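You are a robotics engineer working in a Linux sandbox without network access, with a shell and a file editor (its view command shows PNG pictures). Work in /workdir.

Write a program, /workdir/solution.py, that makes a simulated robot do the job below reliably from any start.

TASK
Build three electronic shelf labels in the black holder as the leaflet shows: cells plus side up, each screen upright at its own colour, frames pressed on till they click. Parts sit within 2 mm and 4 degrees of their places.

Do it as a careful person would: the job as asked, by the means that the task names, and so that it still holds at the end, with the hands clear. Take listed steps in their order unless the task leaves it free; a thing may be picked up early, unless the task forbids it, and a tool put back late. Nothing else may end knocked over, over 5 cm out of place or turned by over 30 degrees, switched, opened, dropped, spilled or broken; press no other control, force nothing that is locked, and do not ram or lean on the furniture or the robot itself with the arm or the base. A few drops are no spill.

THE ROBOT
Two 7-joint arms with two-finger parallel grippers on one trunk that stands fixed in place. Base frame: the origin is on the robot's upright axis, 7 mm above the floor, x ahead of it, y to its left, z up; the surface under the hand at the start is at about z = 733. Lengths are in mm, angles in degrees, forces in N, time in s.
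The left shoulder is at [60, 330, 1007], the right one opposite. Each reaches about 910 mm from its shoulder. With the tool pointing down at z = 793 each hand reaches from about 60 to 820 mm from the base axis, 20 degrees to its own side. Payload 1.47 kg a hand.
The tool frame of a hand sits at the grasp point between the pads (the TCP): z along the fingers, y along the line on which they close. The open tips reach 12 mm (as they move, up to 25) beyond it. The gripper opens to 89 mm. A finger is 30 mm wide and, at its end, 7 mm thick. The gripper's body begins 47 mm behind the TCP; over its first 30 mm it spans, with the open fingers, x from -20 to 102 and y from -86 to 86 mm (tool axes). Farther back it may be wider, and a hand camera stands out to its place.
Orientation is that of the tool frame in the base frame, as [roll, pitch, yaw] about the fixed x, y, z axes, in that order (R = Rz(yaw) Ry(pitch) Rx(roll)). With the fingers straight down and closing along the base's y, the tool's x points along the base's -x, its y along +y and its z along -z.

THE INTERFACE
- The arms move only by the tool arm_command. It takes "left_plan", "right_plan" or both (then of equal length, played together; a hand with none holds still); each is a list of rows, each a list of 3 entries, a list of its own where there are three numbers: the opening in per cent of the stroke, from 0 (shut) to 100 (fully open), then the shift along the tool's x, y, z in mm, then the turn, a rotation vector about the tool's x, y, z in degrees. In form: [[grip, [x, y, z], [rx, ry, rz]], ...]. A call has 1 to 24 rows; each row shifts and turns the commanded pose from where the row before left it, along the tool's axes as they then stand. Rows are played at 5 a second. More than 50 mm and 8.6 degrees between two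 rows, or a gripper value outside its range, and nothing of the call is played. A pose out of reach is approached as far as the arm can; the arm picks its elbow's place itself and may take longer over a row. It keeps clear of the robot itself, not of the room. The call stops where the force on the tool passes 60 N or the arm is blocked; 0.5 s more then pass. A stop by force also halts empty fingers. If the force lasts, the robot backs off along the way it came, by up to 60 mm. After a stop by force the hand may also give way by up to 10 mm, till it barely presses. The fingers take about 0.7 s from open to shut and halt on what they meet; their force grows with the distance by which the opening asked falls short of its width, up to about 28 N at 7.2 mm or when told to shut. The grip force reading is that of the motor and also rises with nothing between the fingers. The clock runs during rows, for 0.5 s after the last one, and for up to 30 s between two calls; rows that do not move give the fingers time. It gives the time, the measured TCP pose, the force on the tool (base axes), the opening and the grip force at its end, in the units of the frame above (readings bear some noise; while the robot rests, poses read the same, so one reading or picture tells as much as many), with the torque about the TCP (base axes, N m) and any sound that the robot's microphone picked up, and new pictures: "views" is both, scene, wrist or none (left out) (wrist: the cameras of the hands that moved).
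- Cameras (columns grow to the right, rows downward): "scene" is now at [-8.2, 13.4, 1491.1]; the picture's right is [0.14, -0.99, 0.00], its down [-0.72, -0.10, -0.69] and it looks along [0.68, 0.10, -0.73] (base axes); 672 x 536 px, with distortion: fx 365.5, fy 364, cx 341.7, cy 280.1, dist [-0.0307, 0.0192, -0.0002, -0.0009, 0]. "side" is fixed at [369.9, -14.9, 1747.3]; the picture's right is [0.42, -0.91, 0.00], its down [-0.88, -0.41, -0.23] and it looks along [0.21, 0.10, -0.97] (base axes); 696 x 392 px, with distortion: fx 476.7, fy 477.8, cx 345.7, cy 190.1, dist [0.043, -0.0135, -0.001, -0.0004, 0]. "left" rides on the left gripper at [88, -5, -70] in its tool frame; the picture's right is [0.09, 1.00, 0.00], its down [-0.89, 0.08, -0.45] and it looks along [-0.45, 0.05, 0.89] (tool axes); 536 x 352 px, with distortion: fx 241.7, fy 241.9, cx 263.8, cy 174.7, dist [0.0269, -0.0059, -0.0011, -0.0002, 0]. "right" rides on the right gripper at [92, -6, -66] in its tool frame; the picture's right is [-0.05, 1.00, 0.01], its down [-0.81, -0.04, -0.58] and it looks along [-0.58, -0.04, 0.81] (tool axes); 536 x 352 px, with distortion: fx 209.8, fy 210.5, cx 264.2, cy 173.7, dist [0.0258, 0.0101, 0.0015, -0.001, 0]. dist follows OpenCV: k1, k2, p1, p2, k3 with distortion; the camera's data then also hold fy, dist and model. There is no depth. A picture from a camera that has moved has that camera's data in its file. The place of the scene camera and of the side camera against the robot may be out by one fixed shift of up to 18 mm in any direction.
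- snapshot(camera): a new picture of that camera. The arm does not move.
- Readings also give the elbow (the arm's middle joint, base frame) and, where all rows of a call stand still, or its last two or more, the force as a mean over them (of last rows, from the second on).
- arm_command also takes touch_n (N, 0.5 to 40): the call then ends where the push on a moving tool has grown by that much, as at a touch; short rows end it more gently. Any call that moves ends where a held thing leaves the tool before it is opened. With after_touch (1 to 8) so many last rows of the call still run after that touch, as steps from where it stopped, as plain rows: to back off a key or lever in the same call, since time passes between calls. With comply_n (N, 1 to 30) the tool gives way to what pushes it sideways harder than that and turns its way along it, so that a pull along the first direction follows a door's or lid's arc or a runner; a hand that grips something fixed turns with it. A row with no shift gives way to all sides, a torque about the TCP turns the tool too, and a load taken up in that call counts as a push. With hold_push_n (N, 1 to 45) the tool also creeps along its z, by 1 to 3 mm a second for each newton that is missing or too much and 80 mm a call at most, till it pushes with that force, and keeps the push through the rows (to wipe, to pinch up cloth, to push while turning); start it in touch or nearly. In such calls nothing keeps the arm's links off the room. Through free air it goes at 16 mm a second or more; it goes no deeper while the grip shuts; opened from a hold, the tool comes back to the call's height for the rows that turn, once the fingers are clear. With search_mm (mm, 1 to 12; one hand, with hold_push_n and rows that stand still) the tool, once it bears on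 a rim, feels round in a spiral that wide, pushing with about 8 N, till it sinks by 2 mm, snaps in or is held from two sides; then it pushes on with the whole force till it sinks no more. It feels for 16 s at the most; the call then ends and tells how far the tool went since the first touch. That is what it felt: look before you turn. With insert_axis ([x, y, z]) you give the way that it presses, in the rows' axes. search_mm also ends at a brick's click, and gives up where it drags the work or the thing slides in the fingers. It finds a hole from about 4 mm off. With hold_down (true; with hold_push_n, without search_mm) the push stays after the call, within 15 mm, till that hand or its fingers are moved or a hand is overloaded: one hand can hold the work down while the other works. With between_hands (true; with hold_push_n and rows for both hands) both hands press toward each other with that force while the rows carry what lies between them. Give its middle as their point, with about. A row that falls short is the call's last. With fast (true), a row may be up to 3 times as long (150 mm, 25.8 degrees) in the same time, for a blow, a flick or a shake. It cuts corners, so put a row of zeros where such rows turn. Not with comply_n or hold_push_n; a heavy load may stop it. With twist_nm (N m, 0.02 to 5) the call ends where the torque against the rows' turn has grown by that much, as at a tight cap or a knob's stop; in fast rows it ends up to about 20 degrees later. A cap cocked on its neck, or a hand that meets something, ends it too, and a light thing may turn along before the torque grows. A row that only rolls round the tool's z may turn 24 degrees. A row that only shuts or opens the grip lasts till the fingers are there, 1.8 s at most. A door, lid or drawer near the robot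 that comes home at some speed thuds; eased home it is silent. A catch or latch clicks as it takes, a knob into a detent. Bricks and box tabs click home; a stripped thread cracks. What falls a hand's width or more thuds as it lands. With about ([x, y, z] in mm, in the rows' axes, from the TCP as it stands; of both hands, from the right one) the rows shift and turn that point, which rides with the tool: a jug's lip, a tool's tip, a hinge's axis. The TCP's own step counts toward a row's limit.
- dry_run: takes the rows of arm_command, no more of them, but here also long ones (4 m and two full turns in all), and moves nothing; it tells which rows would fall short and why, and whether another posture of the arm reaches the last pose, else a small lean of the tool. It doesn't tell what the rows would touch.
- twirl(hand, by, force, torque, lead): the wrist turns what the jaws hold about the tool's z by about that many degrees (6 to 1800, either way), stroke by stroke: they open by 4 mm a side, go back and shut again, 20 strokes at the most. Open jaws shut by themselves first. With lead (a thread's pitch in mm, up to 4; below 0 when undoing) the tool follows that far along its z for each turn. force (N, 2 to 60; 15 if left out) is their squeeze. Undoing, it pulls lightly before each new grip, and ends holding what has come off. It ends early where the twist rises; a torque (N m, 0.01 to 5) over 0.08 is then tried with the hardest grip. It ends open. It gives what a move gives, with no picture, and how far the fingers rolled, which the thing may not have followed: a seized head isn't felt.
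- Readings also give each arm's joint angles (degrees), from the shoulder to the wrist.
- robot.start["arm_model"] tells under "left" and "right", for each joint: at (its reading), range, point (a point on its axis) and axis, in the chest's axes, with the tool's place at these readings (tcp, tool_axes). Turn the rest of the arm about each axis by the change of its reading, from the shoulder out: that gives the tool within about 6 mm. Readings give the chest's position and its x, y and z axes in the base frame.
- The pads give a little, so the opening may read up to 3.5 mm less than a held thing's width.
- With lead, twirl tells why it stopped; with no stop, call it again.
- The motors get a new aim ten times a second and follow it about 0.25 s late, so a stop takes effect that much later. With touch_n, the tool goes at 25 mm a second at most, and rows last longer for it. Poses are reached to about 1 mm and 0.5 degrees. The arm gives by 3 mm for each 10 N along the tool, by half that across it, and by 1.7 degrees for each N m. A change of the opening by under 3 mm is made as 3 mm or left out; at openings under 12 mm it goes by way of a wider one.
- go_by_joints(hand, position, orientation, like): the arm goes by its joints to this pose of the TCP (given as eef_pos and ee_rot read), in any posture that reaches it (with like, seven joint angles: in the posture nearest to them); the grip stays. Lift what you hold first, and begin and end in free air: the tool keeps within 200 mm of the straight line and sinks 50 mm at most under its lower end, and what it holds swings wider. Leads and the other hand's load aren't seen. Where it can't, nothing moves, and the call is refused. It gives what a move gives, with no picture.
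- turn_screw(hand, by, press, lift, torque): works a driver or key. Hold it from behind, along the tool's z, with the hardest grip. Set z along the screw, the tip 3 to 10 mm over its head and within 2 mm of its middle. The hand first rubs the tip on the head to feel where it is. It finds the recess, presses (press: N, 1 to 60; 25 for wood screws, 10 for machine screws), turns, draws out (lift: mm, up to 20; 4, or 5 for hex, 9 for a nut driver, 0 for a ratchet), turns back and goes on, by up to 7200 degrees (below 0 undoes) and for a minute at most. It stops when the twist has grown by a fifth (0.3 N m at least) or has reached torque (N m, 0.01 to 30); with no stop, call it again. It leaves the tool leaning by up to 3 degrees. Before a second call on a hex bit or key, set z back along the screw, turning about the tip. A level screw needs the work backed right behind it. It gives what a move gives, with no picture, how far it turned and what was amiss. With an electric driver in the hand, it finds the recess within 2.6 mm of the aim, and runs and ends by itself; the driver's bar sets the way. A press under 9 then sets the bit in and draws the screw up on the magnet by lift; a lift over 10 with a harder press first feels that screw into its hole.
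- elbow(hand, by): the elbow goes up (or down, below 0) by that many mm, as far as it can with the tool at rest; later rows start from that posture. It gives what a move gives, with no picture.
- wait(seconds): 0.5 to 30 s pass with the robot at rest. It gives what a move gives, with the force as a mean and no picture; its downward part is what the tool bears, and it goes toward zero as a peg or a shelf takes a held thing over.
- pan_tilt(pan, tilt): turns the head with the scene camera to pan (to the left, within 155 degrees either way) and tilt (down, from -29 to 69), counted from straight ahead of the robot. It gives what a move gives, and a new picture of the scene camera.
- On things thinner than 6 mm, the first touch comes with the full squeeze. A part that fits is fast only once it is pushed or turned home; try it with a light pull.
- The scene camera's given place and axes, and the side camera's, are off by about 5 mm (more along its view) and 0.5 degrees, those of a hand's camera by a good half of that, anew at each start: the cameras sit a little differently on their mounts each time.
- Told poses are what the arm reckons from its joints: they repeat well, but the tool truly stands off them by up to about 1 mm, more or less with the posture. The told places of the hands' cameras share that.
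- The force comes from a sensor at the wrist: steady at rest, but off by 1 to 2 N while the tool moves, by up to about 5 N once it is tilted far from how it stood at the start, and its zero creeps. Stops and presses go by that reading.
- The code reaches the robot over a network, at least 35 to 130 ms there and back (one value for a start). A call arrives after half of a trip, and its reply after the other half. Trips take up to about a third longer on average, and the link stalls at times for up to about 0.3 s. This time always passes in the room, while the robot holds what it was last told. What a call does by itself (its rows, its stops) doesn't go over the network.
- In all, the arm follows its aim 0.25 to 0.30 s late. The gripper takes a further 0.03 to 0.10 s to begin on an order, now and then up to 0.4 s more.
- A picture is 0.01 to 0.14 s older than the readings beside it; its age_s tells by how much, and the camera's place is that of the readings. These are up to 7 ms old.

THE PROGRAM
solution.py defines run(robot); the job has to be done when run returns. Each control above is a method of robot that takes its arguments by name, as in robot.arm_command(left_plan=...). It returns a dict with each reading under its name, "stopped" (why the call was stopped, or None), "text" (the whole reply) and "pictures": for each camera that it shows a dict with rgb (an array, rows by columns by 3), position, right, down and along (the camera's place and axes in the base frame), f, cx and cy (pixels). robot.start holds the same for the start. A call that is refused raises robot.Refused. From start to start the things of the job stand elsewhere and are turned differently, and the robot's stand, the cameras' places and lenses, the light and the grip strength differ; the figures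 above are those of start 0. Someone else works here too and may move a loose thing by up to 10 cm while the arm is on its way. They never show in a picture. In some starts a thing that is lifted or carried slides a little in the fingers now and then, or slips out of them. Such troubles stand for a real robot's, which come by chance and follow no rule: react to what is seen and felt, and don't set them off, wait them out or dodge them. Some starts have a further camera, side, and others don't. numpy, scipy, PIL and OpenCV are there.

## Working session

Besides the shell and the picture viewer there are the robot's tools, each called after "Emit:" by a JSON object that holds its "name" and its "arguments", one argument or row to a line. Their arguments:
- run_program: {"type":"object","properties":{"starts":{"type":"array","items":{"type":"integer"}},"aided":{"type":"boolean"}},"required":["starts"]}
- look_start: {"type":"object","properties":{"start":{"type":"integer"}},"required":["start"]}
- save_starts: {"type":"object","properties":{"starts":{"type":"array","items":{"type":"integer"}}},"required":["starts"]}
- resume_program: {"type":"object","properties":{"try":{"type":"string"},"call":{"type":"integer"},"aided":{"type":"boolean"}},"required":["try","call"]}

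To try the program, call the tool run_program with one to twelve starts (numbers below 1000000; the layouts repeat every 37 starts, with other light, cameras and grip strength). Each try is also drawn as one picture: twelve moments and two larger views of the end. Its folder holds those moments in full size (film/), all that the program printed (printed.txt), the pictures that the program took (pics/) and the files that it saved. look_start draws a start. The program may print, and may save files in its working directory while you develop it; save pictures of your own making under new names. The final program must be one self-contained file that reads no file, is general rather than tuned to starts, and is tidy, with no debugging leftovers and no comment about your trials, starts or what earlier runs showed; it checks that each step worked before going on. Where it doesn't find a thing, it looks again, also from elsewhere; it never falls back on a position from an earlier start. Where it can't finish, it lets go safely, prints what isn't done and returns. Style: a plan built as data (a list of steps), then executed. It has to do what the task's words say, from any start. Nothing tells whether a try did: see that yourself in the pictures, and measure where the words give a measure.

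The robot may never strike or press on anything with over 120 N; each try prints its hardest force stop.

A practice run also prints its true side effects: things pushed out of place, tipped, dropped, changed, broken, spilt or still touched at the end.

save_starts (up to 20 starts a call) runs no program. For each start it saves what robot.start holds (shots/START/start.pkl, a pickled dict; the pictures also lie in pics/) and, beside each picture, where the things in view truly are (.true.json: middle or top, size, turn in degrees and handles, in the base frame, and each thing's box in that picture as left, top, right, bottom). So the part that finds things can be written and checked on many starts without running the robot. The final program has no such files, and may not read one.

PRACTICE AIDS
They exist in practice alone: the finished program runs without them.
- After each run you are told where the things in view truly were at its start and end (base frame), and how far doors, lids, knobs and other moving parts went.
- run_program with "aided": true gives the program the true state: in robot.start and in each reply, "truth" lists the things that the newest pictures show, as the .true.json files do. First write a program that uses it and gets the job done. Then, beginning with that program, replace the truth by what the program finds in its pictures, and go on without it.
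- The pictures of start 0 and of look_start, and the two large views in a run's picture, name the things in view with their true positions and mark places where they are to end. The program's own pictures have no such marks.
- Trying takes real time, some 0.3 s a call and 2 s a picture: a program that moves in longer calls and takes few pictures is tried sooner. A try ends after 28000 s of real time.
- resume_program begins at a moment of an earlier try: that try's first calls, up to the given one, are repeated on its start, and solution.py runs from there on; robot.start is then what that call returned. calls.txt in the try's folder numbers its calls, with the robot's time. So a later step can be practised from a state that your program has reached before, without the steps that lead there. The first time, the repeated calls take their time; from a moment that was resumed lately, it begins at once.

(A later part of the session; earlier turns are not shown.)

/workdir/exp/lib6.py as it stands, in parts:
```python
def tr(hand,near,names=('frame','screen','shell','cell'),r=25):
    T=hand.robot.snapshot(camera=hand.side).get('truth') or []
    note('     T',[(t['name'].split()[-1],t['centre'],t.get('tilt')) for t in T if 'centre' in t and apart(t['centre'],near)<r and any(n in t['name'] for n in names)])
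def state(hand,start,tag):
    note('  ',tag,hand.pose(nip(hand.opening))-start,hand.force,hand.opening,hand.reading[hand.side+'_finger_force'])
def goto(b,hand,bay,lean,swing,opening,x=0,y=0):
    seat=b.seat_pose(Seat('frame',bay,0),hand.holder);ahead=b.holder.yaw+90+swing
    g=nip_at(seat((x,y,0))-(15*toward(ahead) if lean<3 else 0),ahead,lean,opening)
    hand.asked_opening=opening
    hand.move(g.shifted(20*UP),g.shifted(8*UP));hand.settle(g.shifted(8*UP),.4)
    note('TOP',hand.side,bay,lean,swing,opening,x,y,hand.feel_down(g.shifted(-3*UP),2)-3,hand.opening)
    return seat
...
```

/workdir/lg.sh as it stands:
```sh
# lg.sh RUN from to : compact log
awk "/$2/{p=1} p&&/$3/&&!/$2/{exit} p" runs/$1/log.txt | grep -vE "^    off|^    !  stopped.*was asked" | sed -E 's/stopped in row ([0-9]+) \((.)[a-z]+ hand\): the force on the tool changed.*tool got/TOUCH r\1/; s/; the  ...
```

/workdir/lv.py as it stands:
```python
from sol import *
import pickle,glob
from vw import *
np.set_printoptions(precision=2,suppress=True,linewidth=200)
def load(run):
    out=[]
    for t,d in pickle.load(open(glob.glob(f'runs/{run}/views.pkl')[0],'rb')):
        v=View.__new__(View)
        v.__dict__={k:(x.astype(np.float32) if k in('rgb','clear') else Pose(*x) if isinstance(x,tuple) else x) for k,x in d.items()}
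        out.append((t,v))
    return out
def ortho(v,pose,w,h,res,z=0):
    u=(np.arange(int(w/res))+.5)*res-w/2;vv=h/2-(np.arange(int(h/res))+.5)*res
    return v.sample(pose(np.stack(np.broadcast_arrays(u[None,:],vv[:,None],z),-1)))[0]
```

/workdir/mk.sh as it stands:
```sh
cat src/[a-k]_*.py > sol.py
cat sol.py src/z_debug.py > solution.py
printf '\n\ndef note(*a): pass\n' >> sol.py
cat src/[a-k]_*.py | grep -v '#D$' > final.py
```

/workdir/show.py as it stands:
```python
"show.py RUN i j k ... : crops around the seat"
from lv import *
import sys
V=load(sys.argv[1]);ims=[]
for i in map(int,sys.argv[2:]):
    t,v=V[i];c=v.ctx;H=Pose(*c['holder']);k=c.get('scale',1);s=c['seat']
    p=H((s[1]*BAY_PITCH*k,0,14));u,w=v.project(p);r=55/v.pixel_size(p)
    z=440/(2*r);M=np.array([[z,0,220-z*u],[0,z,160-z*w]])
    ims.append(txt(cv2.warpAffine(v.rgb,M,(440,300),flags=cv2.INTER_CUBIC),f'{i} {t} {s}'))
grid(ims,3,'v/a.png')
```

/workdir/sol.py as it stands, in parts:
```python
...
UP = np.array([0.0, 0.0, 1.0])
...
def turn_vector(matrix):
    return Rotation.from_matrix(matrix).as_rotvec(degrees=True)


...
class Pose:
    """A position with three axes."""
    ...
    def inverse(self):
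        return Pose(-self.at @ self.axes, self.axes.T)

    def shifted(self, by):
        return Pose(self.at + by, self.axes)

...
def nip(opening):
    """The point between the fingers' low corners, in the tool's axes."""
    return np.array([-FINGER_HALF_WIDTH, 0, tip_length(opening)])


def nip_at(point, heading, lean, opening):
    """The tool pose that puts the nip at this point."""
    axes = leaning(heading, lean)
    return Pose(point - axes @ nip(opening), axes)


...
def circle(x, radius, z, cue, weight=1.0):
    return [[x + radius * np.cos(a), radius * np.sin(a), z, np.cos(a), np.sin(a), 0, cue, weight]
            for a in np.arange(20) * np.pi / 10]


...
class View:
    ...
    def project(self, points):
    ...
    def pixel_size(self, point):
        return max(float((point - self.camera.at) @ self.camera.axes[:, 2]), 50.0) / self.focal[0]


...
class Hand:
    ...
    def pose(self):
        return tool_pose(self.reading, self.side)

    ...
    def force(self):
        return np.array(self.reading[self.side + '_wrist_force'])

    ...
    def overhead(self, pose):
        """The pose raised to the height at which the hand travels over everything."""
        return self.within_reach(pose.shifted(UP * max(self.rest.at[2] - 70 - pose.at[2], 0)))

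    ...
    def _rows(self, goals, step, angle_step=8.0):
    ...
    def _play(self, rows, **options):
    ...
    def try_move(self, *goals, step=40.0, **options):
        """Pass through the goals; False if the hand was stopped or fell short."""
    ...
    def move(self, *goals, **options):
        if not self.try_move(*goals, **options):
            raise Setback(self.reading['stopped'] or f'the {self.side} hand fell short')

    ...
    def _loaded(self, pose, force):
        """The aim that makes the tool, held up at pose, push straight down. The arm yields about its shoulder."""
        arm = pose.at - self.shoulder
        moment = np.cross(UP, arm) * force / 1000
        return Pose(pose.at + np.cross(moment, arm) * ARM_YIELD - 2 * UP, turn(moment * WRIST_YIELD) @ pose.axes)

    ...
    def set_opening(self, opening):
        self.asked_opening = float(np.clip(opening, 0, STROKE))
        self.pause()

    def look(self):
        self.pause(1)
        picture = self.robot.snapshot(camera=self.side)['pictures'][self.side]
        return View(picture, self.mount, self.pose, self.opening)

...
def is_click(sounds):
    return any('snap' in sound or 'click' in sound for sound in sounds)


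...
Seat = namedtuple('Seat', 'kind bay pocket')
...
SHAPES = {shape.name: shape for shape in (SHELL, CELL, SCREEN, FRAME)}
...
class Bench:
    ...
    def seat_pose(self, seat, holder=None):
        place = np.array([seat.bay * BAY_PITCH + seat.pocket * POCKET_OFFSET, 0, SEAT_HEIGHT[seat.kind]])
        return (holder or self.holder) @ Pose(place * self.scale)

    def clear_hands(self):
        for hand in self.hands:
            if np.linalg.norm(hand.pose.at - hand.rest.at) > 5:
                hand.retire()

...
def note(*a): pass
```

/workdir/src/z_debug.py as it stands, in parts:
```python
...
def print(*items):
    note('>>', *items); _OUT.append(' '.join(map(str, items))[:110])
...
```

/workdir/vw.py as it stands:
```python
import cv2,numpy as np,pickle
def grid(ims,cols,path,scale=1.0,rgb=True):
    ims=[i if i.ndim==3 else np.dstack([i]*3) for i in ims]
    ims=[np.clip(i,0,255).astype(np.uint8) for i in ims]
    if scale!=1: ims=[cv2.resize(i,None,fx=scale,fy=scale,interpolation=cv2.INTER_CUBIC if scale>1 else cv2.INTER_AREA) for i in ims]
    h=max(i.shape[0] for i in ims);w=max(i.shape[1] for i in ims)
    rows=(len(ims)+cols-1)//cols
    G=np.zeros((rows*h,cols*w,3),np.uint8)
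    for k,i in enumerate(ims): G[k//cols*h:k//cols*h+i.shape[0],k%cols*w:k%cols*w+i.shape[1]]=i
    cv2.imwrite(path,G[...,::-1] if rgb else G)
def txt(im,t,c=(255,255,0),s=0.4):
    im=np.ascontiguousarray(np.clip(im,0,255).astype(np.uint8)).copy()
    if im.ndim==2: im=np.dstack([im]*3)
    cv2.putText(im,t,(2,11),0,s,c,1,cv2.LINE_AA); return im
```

View /workdir/v/a.png

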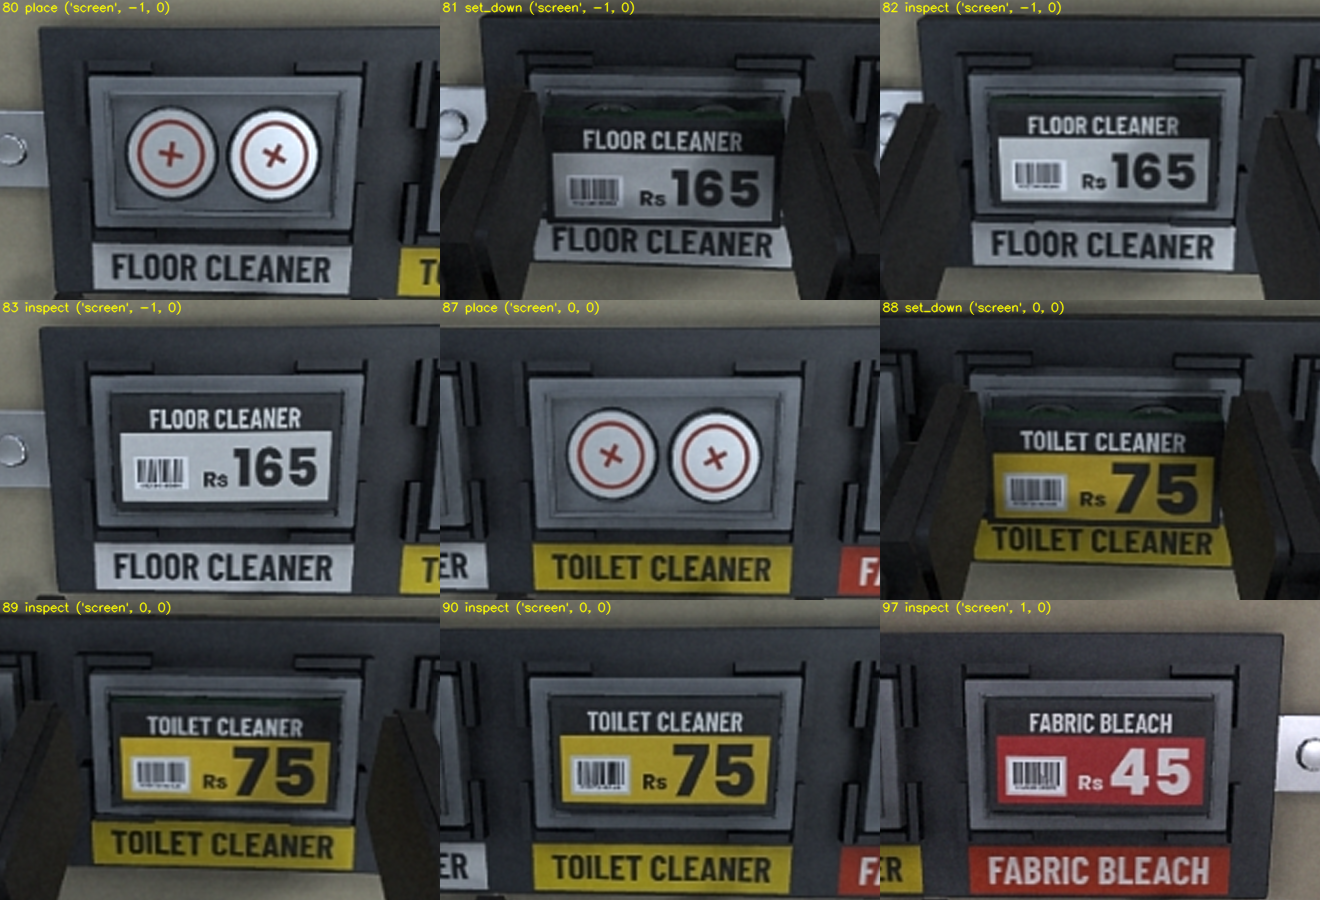

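```bash
cd /workdir && for r in 023_start1 024_start1 025_start21 026_start21; do echo == $r; sh lg.sh $r TOP zzz 110 | grep -v " T \[" | cut -c1-100; done; python - <<'E'
from lv import *
H=pickle.load(open('holders.pkl','rb'));print(type(H),list(H.items())[0] if isinstance(H,dict) else H[0])
E
```

```text
== 023_start1
TOP right 0 20 0 0 0.00 -19.85 0.68 0.00
 hp 12 [0.02 0.41 -0.56] [0.3 -0.8 12.3] 0.00 18.60
 hp 22 [-0.17 0.61 -1.69] [-2. -2.4 24.3] 0.00 18.60
 hp 36 [0.05 0.57 -1.94] [-3.6 -5. 40.2] 0.00 19.50
== 024_start1
TOP right 0 20 0 0 0.00 -19.85 0.68 0.00
 hp 12 [0.02 0.41 -0.56] [0.3 -0.8 12.3] 0.00 18.60
 hp 22 [-0.17 0.61 -1.69] [-2. -2.4 24.3] 0.00 18.60
 hp 36 [0.05 0.57 -1.94] [-3.6 -5. 40.2] 0.00 19.50
TOP right 0 20 0 0 0.00 16.63 0.78 0.00
 hp 12 [0.06 0.03 -0.59] [0.8 -0.6 11.9] 0.00 19.20
 hp 22 [0.42 0.29 -1.63] [0.8 -1.9 22.7] 0.00 19.20
 hp 36 [0.54 0.49 -1.78] [-1.5 -3.2 38.2] 0.00 18.90
TOP right 0 20 0 0 35.41 0.00 0.68 0.00
 hp 12 [-0.17 -0.1 -1.16] [0.4 -0.8 12.7] 0.00 19.20
 hp 22 [0.03 0.06 -1.39] [-1.7 -2.2 24. ] 0.00 18.60
 hp 36 [0.35 0.3 -1.65] [-1.6 -2.6 38.4] 0.00 18.90
TOP right 0 0 90 30.05 0 0 0.96 30.00
 hp 10 [-0.27 0.01 -0.45] [1.2 0.9 10.1] 30.50 1.30
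 hp 20 [-1.5 0.55 -0.9 ] [0.2 0.1 19.6] 31.70 1.40
 hp 25 [-1.63 0.57 -1.32] [-3. -1. 28.] 28.10 3.80
 hp 28 [-1.39 0.61 -1.64] [-3.2 -0.9 30.3] 28.30 4.70
 hp 31 [-1.53 0.99 -1.56] [-3.7 -1.5 34. ] 28.80 5.50
 ! snap None 800.80
 hp 34 [-2.09 0.83 -2.81] [-4.6 -1. 36.1] 31.90 8.50
 ! stopped in row 1 (right hand): the held thing left the tool 805.30
TOP right 1 0 90 30.05 0 0 -0.24 30.50
 hp 10 [-0.08 0.07 -0.34] [-0.1 -0.7 10.7] 30.70 1.10
 hp 20 [-1.51 0.45 -0.89] [-5.3 -2.3 24.7] 30.70 9.70
 hp 30 [-1.73 0.55 -0.84] [-5.6 -3.2 34.8] 28.80 5.90
 hp 38 [-2.01 0.46 -1.57] [-6.3 -2.7 42.1] 34.30 1.70
 hp 45 [-2.34 0.5 -1.52] [-9.4 -4.5 51.2] 33.10 12.10
 ! stopped in row 1 (right hand): the held thing left the tool 828.20
TOP right 1 15 90 30.05 0 0 -0.37 30.50
 hp 10 [-0.27 0.22 -0.4 ] [0.4 0.1 11.1] 30.70 1.10
 hp 20 [-0.95 0.7 -0.59] [-3. -1.7 23.1] 28.80 2.70
 hp 30 [-1.23 0.81 -0.84] [-4.5 -2.2 33.4] 30.00 4.90
 ! stopped in row 8 (right hand): the held thing left the tool 849.60
 hp 38 [-6.41 1.98 -2.37] [-1.3 -1.1 4. ] 30.50 0.00
== 025_start21
TOP left 0 25 -60 37.00 0 0 0.72 36.80
 ! stopped in row 4 (left hand): the arm was blocked 759.10
 arc 30 [-0. -0.] [0.86 -0.11 -0.06] [-1.6 -0.7 3.3] 33.20 0.20
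TOP left 0 25 -60 37.00 0 0 0.62 37.20
 ! stopped in row 4 (left hand): the arm was blocked 771.90
 arc 34 [-0.1 -0.2] [1.16 0.02 -0.1 ] [-2.4 -0.4 4.7] 33.20 0.40
TOP left 0 25 -60 37.00 0 0 0.72 37.20
 ! stopped in row 5 (left hand): the arm was blocked 781.70
 arc 38 [-0.3 -0.2] [1.76 -0.17 -0.36] [-2.7 1. 5.2] 34.00 0.70
TOP left 0 25 -60 37.00 0 0 0.62 37.20
 ! stopped in row 5 (left hand): the arm was blocked 794.30
 arc 42 [-0.4 0.5] [0.7 0.4 0.11] [-2.4 -0.7 4.3] 33.20 0.20
TOP left 0 25 -60 37.00 0 0 0.62 36.80
 ! snap stopped in row 6 (left hand): the arm was blocked 804.50
 arc 48 [-0.1 -0.3] [1.41 1.45 -1.13] [-1.2 -0.3 2.6] 44.80 0.10
TOP left -1 20 0 64.40 0 0 0.90 65.20
 ! snap stopped in row 4 (left hand): the arm was blocked 817.60
 arc 34 [0. 0.8] [0.5 -0.6 -1.04] [-1. -1.2 0.8] 68.40 0.10
TOP left -1 20 -45 46.89 0 0 -0.43 47.20
 ! stopped in row 4 (left hand): the arm was blocked 831.20
 arc 34 [0.7 0.3] [-0.45 -0.55 -0.38] [-2. -0.9 4.2] 46.00 0.10
TOP left -1 15 -85 31.13 0 0 -0.31 30.80
 ! stopped in row 4 (left hand): the arm was blocked 847.90
 arc 34 [0.5 0.5] [-0.08 0.32 -0.14] [-2.7 -0.6 2.8] 28.40 0.60
TOP left -1 20 0 64.40 0 0 -0.10 64.40
 ! stopped in row 5 (left hand): the arm was blocked 863.40
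 arc 48 [-0.5 0.1] [2.37 -0.69 -1.16] [-5.4 -0.2 8. ] 68.00 4.80
TOP left -1 20 -45 46.89 0 0 -0.33 47.20
 ! stopped in row 5 (left hand): the arm was blocked 879.40
 arc 48 [0.5 0.5] [-0.12 -1.46 -0.63] [-5.5 0.5 8.3] 45.60 0.90
TOP left -1 15 -85 31.13 0 0 -0.21 30.80
 ! stopped in row 5 (left hand): the arm was blocked (hand on something outside) 892.50
 arc 48 [0.8 0.9] [-4.16 -1.39 -6.39] [-2.8 -1.2 5.7] 33.60 1.40
TOP right 1 20 60 37.00 0 0 1.17 37.60
 arc 28 [-0.2 -0.1] [0.38 0.09 -1.08] [0.5 0.9 30.5] 35.20 5.60
 ! stopped in row 3 (right hand): the held thing left the tool 909.70
TOP right 1 20 60 37.00 0 0 1.17 37.60
 ! snap stopped in row 4 (right hand): the arm was blocked 919.50
 arc 34 [-0.3 0. ] [1.49 -0.33 -1.08] [-1.4 -0.8 4.6] 33.60 1.10
TOP right 1 20 60 37.00 0 0 -0.13 37.20
 ! stopped in row 5 (right hand): the arm was blocked 931.50
 arc 48 [-0.3 -0.2] [1. -1.33 0.21] [0.6 -0.4 0.6] 40.40 0.00
== 026_start21
TOP left 0 25 0 62.26 0 0 0.72 62.80
 ! snap None 759.50
 arc 22 [-0.1 -0.1] [-0.61 0.73 -1.29] [-2.4 0.6 26.8] 62.40 18.90
TOP left -1 20 0 62.26 0 0 1.04 62.00
 ! snap None 783.90
 arc 22 [-0. 0.] [0.23 0.8 -1.43] [1.2 -1. 20. ] 58.80 0.10
 ! stopped in row 2 (left hand): the held thing left the tool 785.00
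TOP right 1 20 0 62.26 0 0 1.20 62.80
 ! snap None 800.80
 arc 22 [0.5 0. ] [0.24 0.71 -2.9 ] [8. 1.6 17. ] 75.60 7.30
 ! stopped in row 2 (right hand): the held thing left the tool 802.00
<class 'dict'> (0, (array([693.07,  21.45, 741.  ]), -88, 0.9459459459459459))
```

```bash
cd /workdir && cat exp/lib6.py > exp/x31.py; cat >> exp/x31.py <<'E'
def experiment(b):
    hand=b.hands[0];bay=0
    seat=Seat('frame',bay,0);self=b
    hand.move(hand.overhead(nip_at(b.seat_pose(seat).at,b.holder.yaw+90,20,50)))
    for lean,o in((20,50),(0,50)):
        s=goto(b,hand,bay,lean,0,o)
        hand.look()
        start=hand.pose;n0=start.at
        for f in(24,32):
            goal=hand._loaded(start,f)
            hand._play(hand._rows([goal],12));hand.aim=goal
            L=[]
            for k in range(4):
                hand.look();r=hand.reading;L.append((r['left_opening'],r['left_finger_force'],*(hand.pose.at-n0).round(1)[1:],hand.force[2]))
            note(f,L)
        hand.try_move(start,step=12);hand.try_move(start.shifted(.5*UP));hand.set_opening(88);hand.try_move(start.shifted(15*UP));tr(hand,s.at)
    note(list(hand.robot.snapshot(camera='left')))
E
python mkexp.py 028_start7 exp/x31.py
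```

```text
(no output)
```

Emit:
{"name": "resume_program", "arguments": {
  "try": "028_start7",
  "call": 557,
  "aided": true
}}

```text
start 7: the program ran to its end; ended at 733 s after 62 calls; force stops 0; side effects: none; picture: runs/030_start7/film.png
truly, at the start (base frame, mm): label back shell middle [428.0, 263.0, 753.0], turned -90.0 degrees; coin cell middle [561.0, 284.0, 765.0], turned -79.0 degrees; coin cell middle [716.0, -205.0, 765.0], turned -67.0 degrees; white price screen middle [527.0, 186.0, 766.0], turned -77.0 degrees; label back shell middle [448.0, 172.0, 753.0], turned -56.0 degrees; coin cell middle [613.0, 306.0, 765.0], turned 123.0 degrees; coin cell middle [771.0, -183.0, 765.0], turned 101.0 degrees; yellow price screen middle [593.0, 8.0, 766.0], turned -85.0 degrees; label back shell middle [478.0, 57.0, 753.0], turned -64.0 degrees; coin cell middle [666.0, 327.0, 765.0], turned -79.0 degrees; coin cell middle [826.0, -160.0, 765.0], turned -75.0 degrees; red price screen middle [566.0, 97.0, 766.0], turned -80.0 degrees; label front frame middle [573.0, -96.0, 752.0], turned 63.0 degrees; label front frame middle [517.0, -234.0, 752.0], turned 161.0 degrees; label front frame middle [611.0, -208.0, 752.0], turned -114.0 degrees; screen board middle [563.0, 100.0, 756.0], turned -70.0 degrees
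truly, at the end (base frame, mm): label back shell middle [726.0, -13.0, 761.0], turned -81.0 degrees; white price screen middle [697.0, 163.0, 769.0], turned -82.0 degrees; label back shell middle [700.0, 161.0, 761.0], turned -82.0 degrees; yellow price screen middle [712.0, 74.0, 767.0], turned -81.0 degrees; label back shell middle [713.0, 74.0, 761.0], turned -81.0 degrees; red price screen middle [726.0, -13.0, 768.0], turned -81.0 degrees; label front frame middle [709.0, 76.0, 770.0], turned 98.0 degrees; label front frame middle [700.0, 161.0, 770.0], turned -82.0 degrees; label front frame middle [725.0, -12.0, 769.0], turned -81.0 degrees; screen board middle [563.0, 100.0, 756.0], turned -70.0 degrees; shelf label leaflet middle [934.0, 140.0, 887.0], turned -89.0 degrees; cell board middle [614.0, 305.0, 755.0], turned -68.0 degrees; cell board middle [771.0, -183.0, 755.0], turned -68.0 degrees; green header board middle [541.0, -388.0, 790.0], turned -77.0 degrees; header block middle [541.0, -388.0, 758.0], turned -77.0 degrees; sign post middle [719.0, -286.0, 836.0], turned -81.0 degrees
```

```bash
cd /workdir && sh lg.sh 030_start7 TOP zzz 200 | grep -v "\[view"; python show.py 030_start7 0 1 2 5 6 8 9 11 17
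```

```text
TOP left 0 20 0 50 0 0 0.70 50.40
24 [(49.7, 6.6, -0.6, -0.8, 25.2), (49.1, 6.1, -0.6, -0.8, 25.1), (49.1, 6.2, -0.7, -0.8, 25.1), (49.1, 6.6, -0.7, -0.8, 25.1)]
 ! stopped in row 1 (left hand): the held thing left the tool 701.10
32 [(50.4, 0.1, -3.9, -2.9, 3.5), (50.4, 0.1, -3.8, -2.9, 3.4), (50.4, 0.1, -3.8, -2.9, 3.3), (50.4, 0.0, -3.8, -2.9, 3.3)]
 T [('screen', [713.0, 74.0, 767.0], 0), ('shell', [713.0, 74.0, 761.0], 0), ('frame', [710.0, 77.0, 770.0], 5)]
TOP left 0 0 0 50 0 0 2.45 49.90
24 [(48.4, 4.2, -1.0, -0.1, 24.4), (53.6, 0.0, -1.1, -2.2, 21.7), (57.2, 9.4, -2.5, -4.3, 22.1), (52.0, 8.5, -2.5, -2.3, 24.5)]
32 [(56.7, 10.6, 0.1, -11.7, 22.7), (57.7, 10.2, 2.6, -20.9, 12.4), (57.7, 9.8, 2.6, -20.9, 12.5), (57.7, 10.6, 2.6, -20.9, 12.5)]
 ! stopped in row 3 (left hand): the held thing left the tool 730.00
 T [('screen', [712.0, 74.0, 767.0], 0), ('shell', [713.0, 74.0, 761.0], 0), ('frame', [709.0, 76.0, 770.0], 5)]
['stopped', 'text', 'taken', 'truth', 'pictures']
```

View /workdir/v/a.png

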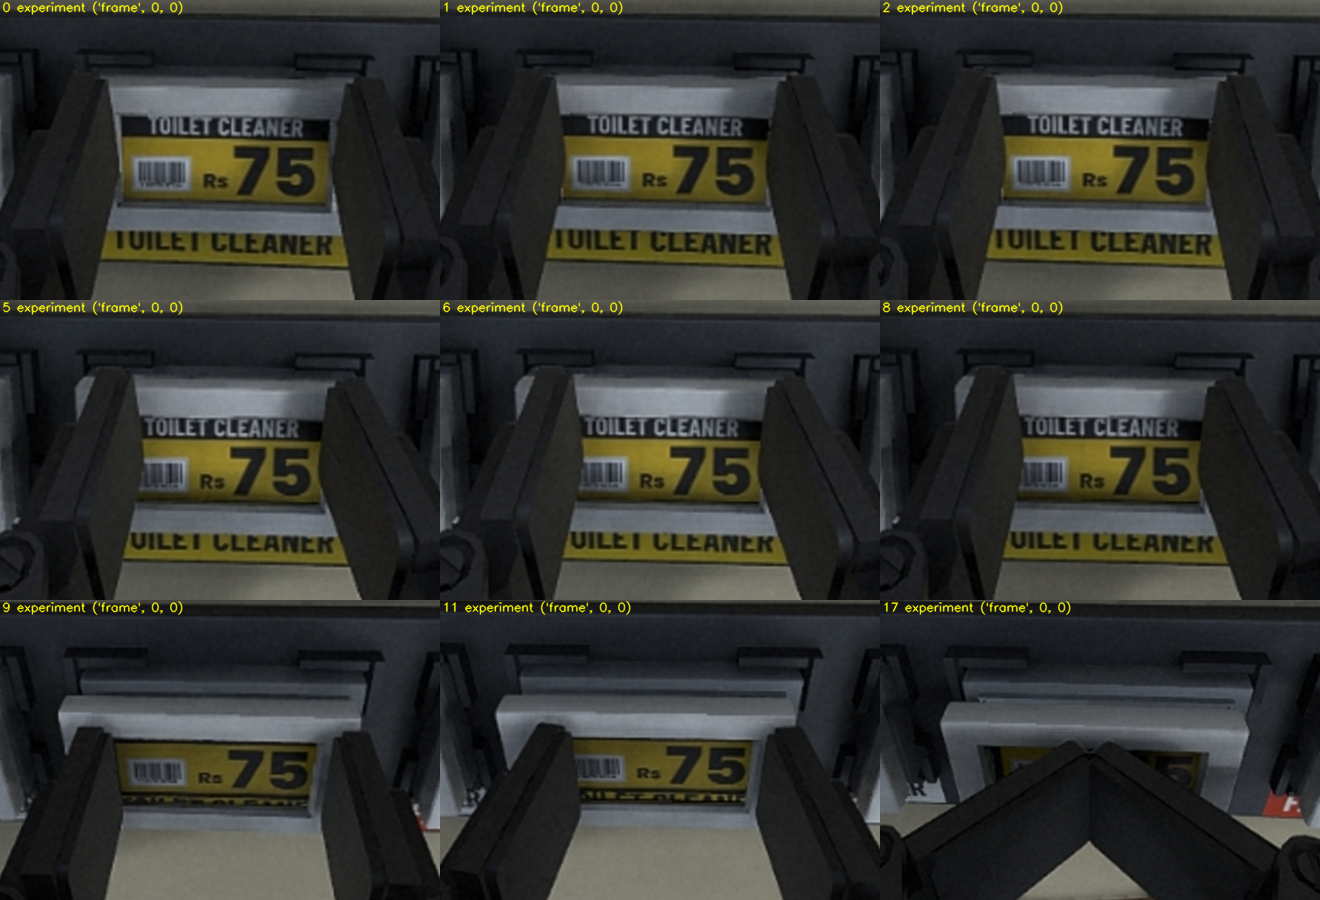

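```bash
cd /workdir && cat exp/lib6.py > exp/x32.py; cat >> exp/x32.py <<'E'
def staged(hand,F,seat):
    start=hand.pose;n0=start(nip(hand.opening));h0=len(hand.sounds)
    for f in F:
        goal=hand._loaded(start,f)
        ok=hand._play(hand._rows([goal],6))
        if ok: hand.aim=goal
        state(hand,n0,'arc %d %s'%(f,turn_vector(hand.pose.axes@start.axes.T).round(1)))
        if f==32: hand.look()
        if not ok or is_click(hand.sounds[h0:]): break
    if ok: hand.try_move(start,step=8)
    hand.try_move(start.shifted(15*UP),step=4)
    tr(hand,seat.at)
def experiment(b):
    for hand,bay,lean in((b.hands[0],0,58),(b.hands[0],-1,58),(b.hands[1],1,45)):
        seat=Seat('frame',bay,0);self=b
        hand.move(hand.overhead(nip_at(b.seat_pose(seat).at,b.holder.yaw+90,lean,50)))
        s=goto(b,hand,bay,lean,0,64.4*b.scale-8)
        note(hand.reading[hand.side+'_joint angles'],hand.reading[hand.side+'_elbow'],hand.force)
        staged(hand,(8,16,24,32,40,47,53),s)
        b.clear_hands()
E
python mkexp.py 028_start7 exp/x32.py
```

```text
(no output)
```

Emit:
{"name": "resume_program", "arguments": {
  "try": "028_start7",
  "call": 557,
  "aided": true
}}

```text
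start 7: the program ran to its end; ended at 765 s after 53 calls; force stops 0; side effects: none; picture: runs/031_start7/film.png
truly, at the start (base frame, mm): label back shell middle [428.0, 263.0, 753.0], turned -90.0 degrees; coin cell middle [561.0, 284.0, 765.0], turned -79.0 degrees; coin cell middle [716.0, -205.0, 765.0], turned -67.0 degrees; white price screen middle [527.0, 186.0, 766.0], turned -77.0 degrees; label back shell middle [448.0, 172.0, 753.0], turned -56.0 degrees; coin cell middle [613.0, 306.0, 765.0], turned 123.0 degrees; coin cell middle [771.0, -183.0, 765.0], turned 101.0 degrees; yellow price screen middle [593.0, 8.0, 766.0], turned -85.0 degrees; label back shell middle [478.0, 57.0, 753.0], turned -64.0 degrees; coin cell middle [666.0, 327.0, 765.0], turned -79.0 degrees; coin cell middle [826.0, -160.0, 765.0], turned -75.0 degrees; red price screen middle [566.0, 97.0, 766.0], turned -80.0 degrees; label front frame middle [573.0, -96.0, 752.0], turned 63.0 degrees; label front frame middle [517.0, -234.0, 752.0], turned 161.0 degrees; label front frame middle [611.0, -208.0, 752.0], turned -114.0 degrees; screen board middle [563.0, 100.0, 756.0], turned -70.0 degrees
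truly, at the end (base frame, mm): label back shell middle [726.0, -13.0, 761.0], turned -81.0 degrees; white price screen middle [698.0, 162.0, 768.0], turned -83.0 degrees; label back shell middle [700.0, 161.0, 761.0], turned -81.0 degrees; yellow price screen middle [713.0, 77.0, 769.0], turned -82.0 degrees; label back shell middle [713.0, 78.0, 764.0], turned -82.0 degrees; red price screen middle [726.0, -13.0, 766.0], turned -82.0 degrees; label front frame middle [713.0, 78.0, 770.0], turned 98.0 degrees; label front frame middle [700.0, 161.0, 769.0], turned -82.0 degrees; label front frame middle [726.0, -13.0, 768.0], turned -81.0 degrees; green header board middle [541.0, -388.0, 790.0], turned -77.0 degrees; folded blue t-shirt middle [569.0, 493.0, 778.0], turned -80.0 degrees; header block middle [541.0, -388.0, 758.0], turned -77.0 degrees; folded blue t-shirt middle [575.0, 499.0, 758.0], turned -83.0 degrees; thumb nut middle [628.0, -349.0, 755.0], turned -121.0 degrees; blue top rail middle [654.0, -512.0, 755.0], turned -87.0 degrees; cell board middle [614.0, 305.0, 755.0], turned -68.0 degrees
```

```bash
cd /workdir && sh lg.sh 031_start7 TOP zzz 200 | grep -v "\[view"
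```

```text
TOP left 0 58 0 51.69 0 0 0.83 51.50
[12.3, 43.2, 18.4, 100.0, -116.6, 40.7, 131.1] [288.0, 262.9, 1185.8] [-0.5 -0.2 0.9]
 arc 8 [0.1 -0.5 0.2] [0.04 -0.24 -0.26] [-0.1 0.5 10.6] 52.00 0.40
 arc 16 [0.1 -0.7 0.3] [0.15 -0.42 -0.58] [-1.2 1.6 19.6] 52.50 1.80
 arc 24 [0.3 -0.7 0.2] [0.3 -0.55 -0.85] [-1.5 0.9 27.3] 52.80 3.00
 arc 32 [0.1 -0.8 0.5] [0.42 -1.15 -1.04] [-0.8 0.3 35. ] 51.50 5.40
 ! snap stopped in row 2 (left hand): the arm was blocked 702.20
 arc 40 [-1.3 -1.9 0.3] [2.19 -4.43 -2.5 ] [-1.6 0.1 2.4] 48.40 0.00
 ! stopped in row 4 (left hand): the held thing left the tool 703.30
 T [('screen', [713.0, 77.0, 769.0], 4), ('shell', [713.0, 78.0, 764.0], 4), ('frame', [713.0, 78.0, 770.0], 4)]
TOP left -1 58 0 51.69 0 0 1.93 51.20
[-7.6, 39.3, 30.4, 111.4, -129.5, 42.0, 134.3] [282.0, 332.9, 1205.2] [-0.8 0. 0.8]
 arc 8 [-0. -0.4 0. ] [0.04 -0.02 -0.7 ] [-0.2 0. 10. ] 51.50 0.20
 arc 16 [0.3 -0.6 -0.3] [0.14 -0.12 -1.11] [-0.7 0.2 19. ] 52.00 1.70
 arc 24 [0.5 -0.8 -0.2] [0.18 -0.24 -1.41] [-1. 0.4 26.3] 52.50 2.50
 arc 32 [0.4 -0.9 -0.1] [0.44 -1.14 -1.86] [-2. 0.7 35.1] 50.70 4.20
 arc 40 [0.4 -1.2 -0.1] [0.6 -1.35 -2.06] [-0.4 0. 41.8] 51.20 6.50
 ! stopped in row 2 (left hand): the arm was blocked 730.60
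 arc 47 [0.4 -1.9 -0. ] [1.08 -1.7 -0.68] [-3.4 1. 5.1] 49.10 0.60
 ! stopped in row 4 (left hand): the held thing left the tool 731.70
 T [('screen', [698.0, 162.0, 768.0], 1), ('shell', [700.0, 161.0, 761.0], 0), ('frame', [700.0, 161.0, 769.0], 1)]
TOP right 1 45 0 51.69 0 0 1.06 51.50
[13.8, 48.4, 13.6, 87.5, -92.8, 17.6, 96.0] [302.8, -258.0, 1163.3] [-0.5 -0.4 1.1]
 arc 8 [0.2 -0.4 0.3] [0.07 -0.28 -0.46] [0.2 0.2 10.6] 51.50 0.50
 arc 16 [0.1 -0.4 0.4] [0.32 0.07 -0.91] [-1. -0.7 19.9] 52.80 3.00
 arc 24 [0.2 -0.4 0. ] [0.26 -0.49 -1.15] [-0.1 -1.3 27.6] 50.70 5.40
 arc 32 [0.2 -0.4 0. ] [0.47 -0.3 -1.36] [-1. -1.7 36.8] 51.50 7.50
 ! snap stopped in row 2 (right hand): the arm was blocked (hand on something outside) 759.90
 arc 40 [-1. -1.2 0.2] [2.66 -5.07 -2.6 ] [-2.1 -2.3 4.5] 47.60 1.50
 ! stopped in row 1 (right hand): the held thing left the tool 760.30
 T [('shell', [726.0, -13.0, 761.0], 0), ('screen', [726.0, -13.0, 766.0], 0), ('frame', [726.0, -13.0, 768.0], 0)]
```

```bash
cd /workdir && cat exp/lib6.py > exp/x33.py; cat >> exp/x33.py <<'E'
def tp(b,hand,bay,lean,overlap,f,step):
    s=goto(b,hand,bay,lean,0,73.6*b.scale-2*overlap)
    start=hand.pose;n0=start.at;h0=len(hand.sounds)
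    goal=hand._loaded(start,f)
    ok=hand._play(hand._rows([goal],step))
    if ok: hand.aim=goal
    note('   peak',overlap,step,hand.pose.at-n0,hand.force,hand.opening)
    if ok: hand.try_move(start,step=12)
    hand.try_move(Pose(np.append(hand.pose.at[:2],start.at[2]+1),start.axes))
    hand.set_opening(hand.opening+16)
    hand.try_move(start.shifted(15*UP))
    tr(hand,s.at,('frame',))
def experiment(b):
    for hand,bay,lean in((b.hands[1],1,62),(b.hands[0],0,50),(b.hands[0],-1,62)):
        hand.move(hand.overhead(nip_at(b.seat_pose(Seat('frame',bay,0)).at,b.holder.yaw+90,lean,50)))
        for overlap,step in((5,12),(5,40),(3.5,12),(6.5,12)):
            tp(b,hand,bay,lean,overlap,44,step)
        b.clear_hands()
E
python mkexp.py 028_start7 exp/x33.py
```

```text
(no output)
```

Emit:
{"name": "resume_program", "arguments": {
  "try": "028_start7",
  "call": 557,
  "aided": true
}}

```text
start 7: the program ran to its end; ended at 867 s after 127 calls; force stops 0; side effects: none; picture: runs/032_start7/film.png
truly, at the start (base frame, mm): label back shell middle [428.0, 263.0, 753.0], turned -90.0 degrees; coin cell middle [561.0, 284.0, 765.0], turned -79.0 degrees; coin cell middle [716.0, -205.0, 765.0], turned -67.0 degrees; white price screen middle [527.0, 186.0, 766.0], turned -77.0 degrees; label back shell middle [448.0, 172.0, 753.0], turned -56.0 degrees; coin cell middle [613.0, 306.0, 765.0], turned 123.0 degrees; coin cell middle [771.0, -183.0, 765.0], turned 101.0 degrees; yellow price screen middle [593.0, 8.0, 766.0], turned -85.0 degrees; label back shell middle [478.0, 57.0, 753.0], turned -64.0 degrees; coin cell middle [666.0, 327.0, 765.0], turned -79.0 degrees; coin cell middle [826.0, -160.0, 765.0], turned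 -75.0 degrees; red price screen middle [566.0, 97.0, 766.0], turned -80.0 degrees; label front frame middle [573.0, -96.0, 752.0], turned 63.0 degrees; label front frame middle [517.0, -234.0, 752.0], turned 161.0 degrees; label front frame middle [611.0, -208.0, 752.0], turned -114.0 degrees; screen board middle [563.0, 100.0, 756.0], turned -70.0 degrees
truly, at the end (base frame, mm): label back shell middle [726.0, -13.0, 761.0], turned -82.0 degrees; white price screen middle [697.0, 164.0, 769.0], turned -82.0 degrees; label back shell middle [699.0, 162.0, 761.0], turned -81.0 degrees; yellow price screen middle [714.0, 73.0, 766.0], turned -81.0 degrees; label back shell middle [713.0, 74.0, 761.0], turned -81.0 degrees; red price screen middle [726.0, -13.0, 766.0], turned -82.0 degrees; label front frame middle [713.0, 74.0, 768.0], turned 99.0 degrees; label front frame middle [700.0, 162.0, 770.0], turned -82.0 degrees; label front frame middle [726.0, -13.0, 768.0], turned -82.0 degrees; green header board middle [541.0, -388.0, 790.0], turned -77.0 degrees; folded blue t-shirt middle [569.0, 493.0, 778.0], turned -80.0 degrees; header block middle [541.0, -388.0, 758.0], turned -77.0 degrees; folded blue t-shirt middle [575.0, 499.0, 758.0], turned -83.0 degrees; thumb nut middle [628.0, -349.0, 755.0], turned -121.0 degrees; blue top rail middle [654.0, -512.0, 755.0], turned -87.0 degrees; cell board middle [614.0, 305.0, 755.0], turned -68.0 degrees
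```

```bash
cd /workdir && sh lg.sh 032_start7 TOP zzz 200 | grep -v "\[view" | sed -E 's/stopped in row . \([a-z ]*\): the //'
```

```text
TOP right 1 62 0 58.21 0 0 0.74 58.50
 ! snap arm was blocked 694.50
 peak 5 12 [-0.1 -0.4 -1.7] [-6. -3.8 5.9] 56.40
 ! held thing left the tool 695.30
 T [('frame', [726.0, -13.0, 768.0], 0)]
TOP right 1 62 0 58.21 0 0 -0.26 58.50
 ! arm was blocked 703.50
 peak 5 40 [-0.1 -0.7 -0.2] [-5.3 -4.2 4.8] 55.90
 T [('frame', [726.0, -13.0, 768.0], 0)]
TOP right 1 62 0 61.21 0 0 -0.17 61.10
 ! arm was blocked 718.60
 peak 3.50 12 [-0.4 0.1 -0.8] [-0.6 -0.5 1.6] 65.50
 T [('frame', [726.0, -13.0, 768.0], 0)]
TOP right 1 62 0 55.21 0 0 -0.22 55.60
 ! arm was blocked 731.30
 peak 6.50 12 [0.1 0.4 -0.9] [-1.9 -1.4 2.4] 57.20
 T [('frame', [726.0, -13.0, 768.0], 0)]
TOP left 0 50 0 58.21 0 0 0.96 58.50
 ! arm was blocked 758.70
 peak 5 12 [-0.1 -3. -0.4] [-0.4 -0.2 1.4] 58.00
 T [('frame', [713.0, 75.0, 769.0], 0)]
TOP left 0 50 0 58.21 0 0 0.86 58.80
 ! snap arm was blocked 773.40
 peak 5 40 [-0.3 -0.8 -1.6] [-8.9 3.1 7.9] 58.50
 T [('frame', [713.0, 75.0, 768.0], 0)]
TOP left 0 50 0 61.21 0 0 -0.14 61.10
 ! arm was blocked 782.60
 peak 3.50 12 [0.2 -0.1 -0.3] [-5.4 1.8 8.2] 60.30
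 T [('frame', [713.0, 74.0, 768.0], 0)]
TOP left 0 50 0 55.21 0 0 -0.30 55.60
 ! arm was blocked (hand on something outside) 794.80
 peak 6.50 12 [1.1 -5.6 -1.8] [-0.8 -1.3 3.3] 55.90
 T [('frame', [713.0, 74.0, 768.0], 0)]
TOP left -1 62 0 58.21 0 0 1.82 58.50
 ! arm was blocked 817.10
 peak 5 12 [0.8 -2.6 -0.7] [-2.2 -0.3 4.3] 55.90
 T [('frame', [700.0, 162.0, 770.0], 0)]
TOP left -1 62 0 58.21 0 0 1.62 58.50
 peak 5 40 [1.5 -2.1 -2.7] [2.6 -1.6 45.4] 63.20
 ! held thing left the tool 830.60
 T [('frame', [700.0, 162.0, 770.0], 2)]
TOP left -1 62 0 61.21 0 0 1.61 60.80
 peak 3.50 12 [0.8 -0.2 -2.9] [0.7 0.4 46.3] 66.80
 ! held thing left the tool 843.00
 ! held thing left the tool 843.50
 T [('frame', [699.0, 162.0, 770.0], 1)]
TOP left -1 62 0 55.21 0 0 1.86 55.60
 peak 6.50 12 [0.4 -2.8 -2.9] [1.7 -2. 45.5] 56.40
 ! held thing left the tool 855.00
 T [('frame', [700.0, 162.0, 770.0], 1)]
```

```bash
cd /workdir && cat > t22.py <<'E'
import re,glob,numpy as np,sys
from collections import defaultdict
np.set_printoptions(precision=2,suppress=True,linewidth=200)
D=defaultdict(list)
for f in sorted(sum([glob.glob(f'runs/{r}_*/log.txt') for r in sys.argv[1:]],[])):
    for l in open(f):
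        m=re.match(r'fit a (\w+) in label (\d)',l)
        if m: kind=m[1];lab=m[2]
        if l.startswith('  in hand'):
            x=np.array(re.findall(r'-?\d+\.\d*',l),float);D[kind].append(x)
            if x[0]<.7 or np.hypot(x[1],x[2])>1.1: print(f[5:-8],kind,lab,x)
for k,v in D.items(): v=np.array(v);print(k,len(v),np.median(v[:,:4],0),v[:,:4].std(0))
E
python t22.py 022 028
```

```text
022_start1 frame 1 [ 0.62 -0.38  0.11  0.63  0.69 -0.33  0.34  0.38  1.12  0.36 -0.12]
022_start1 frame 2 [ 0.66 -0.53 -0.49  0.51  0.61 -0.63 -0.69  0.79 -0.2  -0.2  -0.17]
022_start1 frame 3 [ 0.68 -0.71 -0.98  0.46  0.71 -0.55 -0.72 -0.25  0.69  0.22  0.29]
022_start21 shell 3 [ 0.88 -0.43 -1.31  0.37  0.87 -0.42 -1.27  0.43  0.52  0.09 -0.08]
022_start21 cell 1 [ 0.97 -0.35  1.24  0.04  0.97 -0.34  1.31  0.16 -0.1   0.09 -0.  ]
022_start21 frame 1 [ 0.66  0.28 -0.22 -0.05  0.61  0.01 -2.24  0.6   6.38 -0.53 -0.03]
022_start4 screen 1 [ 0.89  0.6   1.27 -0.06  1.    0.15  0.64 -1.55 -3.69  0.13 -0.12]
022_start4 frame 1 [ 0.68 -0.02  0.39 -1.51  0.75 -0.13  0.8  -2.43  1.38  0.1  -0.08]
022_start4 frame 3 [ 0.61  0.37  0.33 -0.37  0.65  0.52  0.75 -0.47 -2.2   0.08 -0.05]
022_start8 shell 2 [ 0.56 -0.35 -0.93  0.14  0.83 -0.43 -0.27  0.37  8.1  -0.34 -0.13]
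022_start8 shell 3 [ 0.54 -0.57 -0.34  0.23  0.73 -0.63  0.33  0.49  8.02 -0.21 -0.12]
028_start13 frame 3 [ 0.75 -0.97 -0.8   0.19  0.78 -0.4  -0.47 -1.29  2.51  0.4   0.2 ]
028_start14 frame 1 [ 0.68  0.2   0.66  0.1   0.7   0.38  1.07  0.82  0.58 -0.15 -0.04]
028_start14 frame 3 [ 0.69  0.37  0.51  0.69  0.82  0.38  0.36  0.91 -1.78  0.16 -0.33]
028_start3 shell 1 [  0.94  -1.    -0.8   -0.46   0.73  -0.99   0.31  -0.79 -17.81  -0.19  -0.3 ]
028_start3 shell 3 [ 0.52 -0.38 -0.12  0.64  0.81 -0.55  3.35  0.56  0.44 -0.27  0.  ]
028_start3 cell 1 [0.97 1.04 0.55 0.09 0.97 1.05 0.66 0.34 0.1  0.01 0.  ]
028_start3 screen 1 [ 0.98  0.72 -0.92  0.01  0.99  0.84 -0.7   0.52  0.73 -0.11 -0.33]
028_start6 frame 2 [ 0.84 -0.87 -2.42  0.12  0.9  -0.09 -0.56 -3.57  3.56  0.06  0.07]
028_start6 frame 3 [ 0.71 -0.97 -2.34  0.17  0.94 -0.11 -0.52 -3.85  4.64  0.13  0.03]
028_start7 frame 1 [ 0.78  1.7   1.44 -1.05  0.78  1.93  1.66 -0.4   0.9   0.21 -0.4 ]
028_start7 frame 2 [ 0.64 -0.78 -0.12  0.52  0.43 -1.01 -2.34  2.02  3.85  0.51 -0.03]
028_start8 shell 2 [ 0.55 -0.26 -0.74  0.07  0.81 -0.35 -0.26  0.83  8.01 -0.49  0.04]
028_start8 shell 3 [ 0.53 -0.66 -0.73  0.21  0.74 -0.75 -0.11  0.5   7.9  -0.31 -0.05]
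shell 41 [ 0.85 -0.26 -0.19  0.07] [0.11 0.3  0.36 0.38]
cell 73 [0.97 0.23 0.02 0.1 ] [0.01 0.3  0.38 0.25]
screen 30 [ 0.97  0.2   0.1  -0.08] [0.03 0.28 0.42 0.19]
frame 32 [ 0.79 -0.33 -0.32  0.14] [0.08 0.5  0.74 0.48]
```

```bash
cd /workdir && cat > showh.py <<'E'
"showh.py RUN:i,j,k ... : crops around the held part with the expected outline"
from lv import *
import sys
ims=[]
for a in sys.argv[1:]:
  run,I=a.split(':');V=load(run)
  for i in map(int,I.split(',')):
    t,v=V[i];c=v.ctx;k=c['scale'];s=c['seat'];sh=SHAPES[s[0]]
    P=v.tool@Pose(*c['grip']).inverse();u,w=v.project(P.at);r=50/v.pixel_size(P.at)
    z=440/(2*r);M=np.array([[z,0,220-z*u],[0,z,130-z*w]])
    im=txt(cv2.warpAffine(v.rgb,M,(440,230),flags=cv2.INTER_CUBIC),f'{run} {i} {t} {s}')
    for p in v.project(P(sh.edges[:,:3]*k)): cv2.circle(im,tuple((M@[*p,1]).round().astype(int).tolist()),1,(255,0,0),-1)
    ims.append(im)
grid(ims,3,'v/a.png')
E
python showh.py 028_start7:100,101,102 028_start6:107,108,109 028_start14:91,92,93
```

```text
(no output)
```

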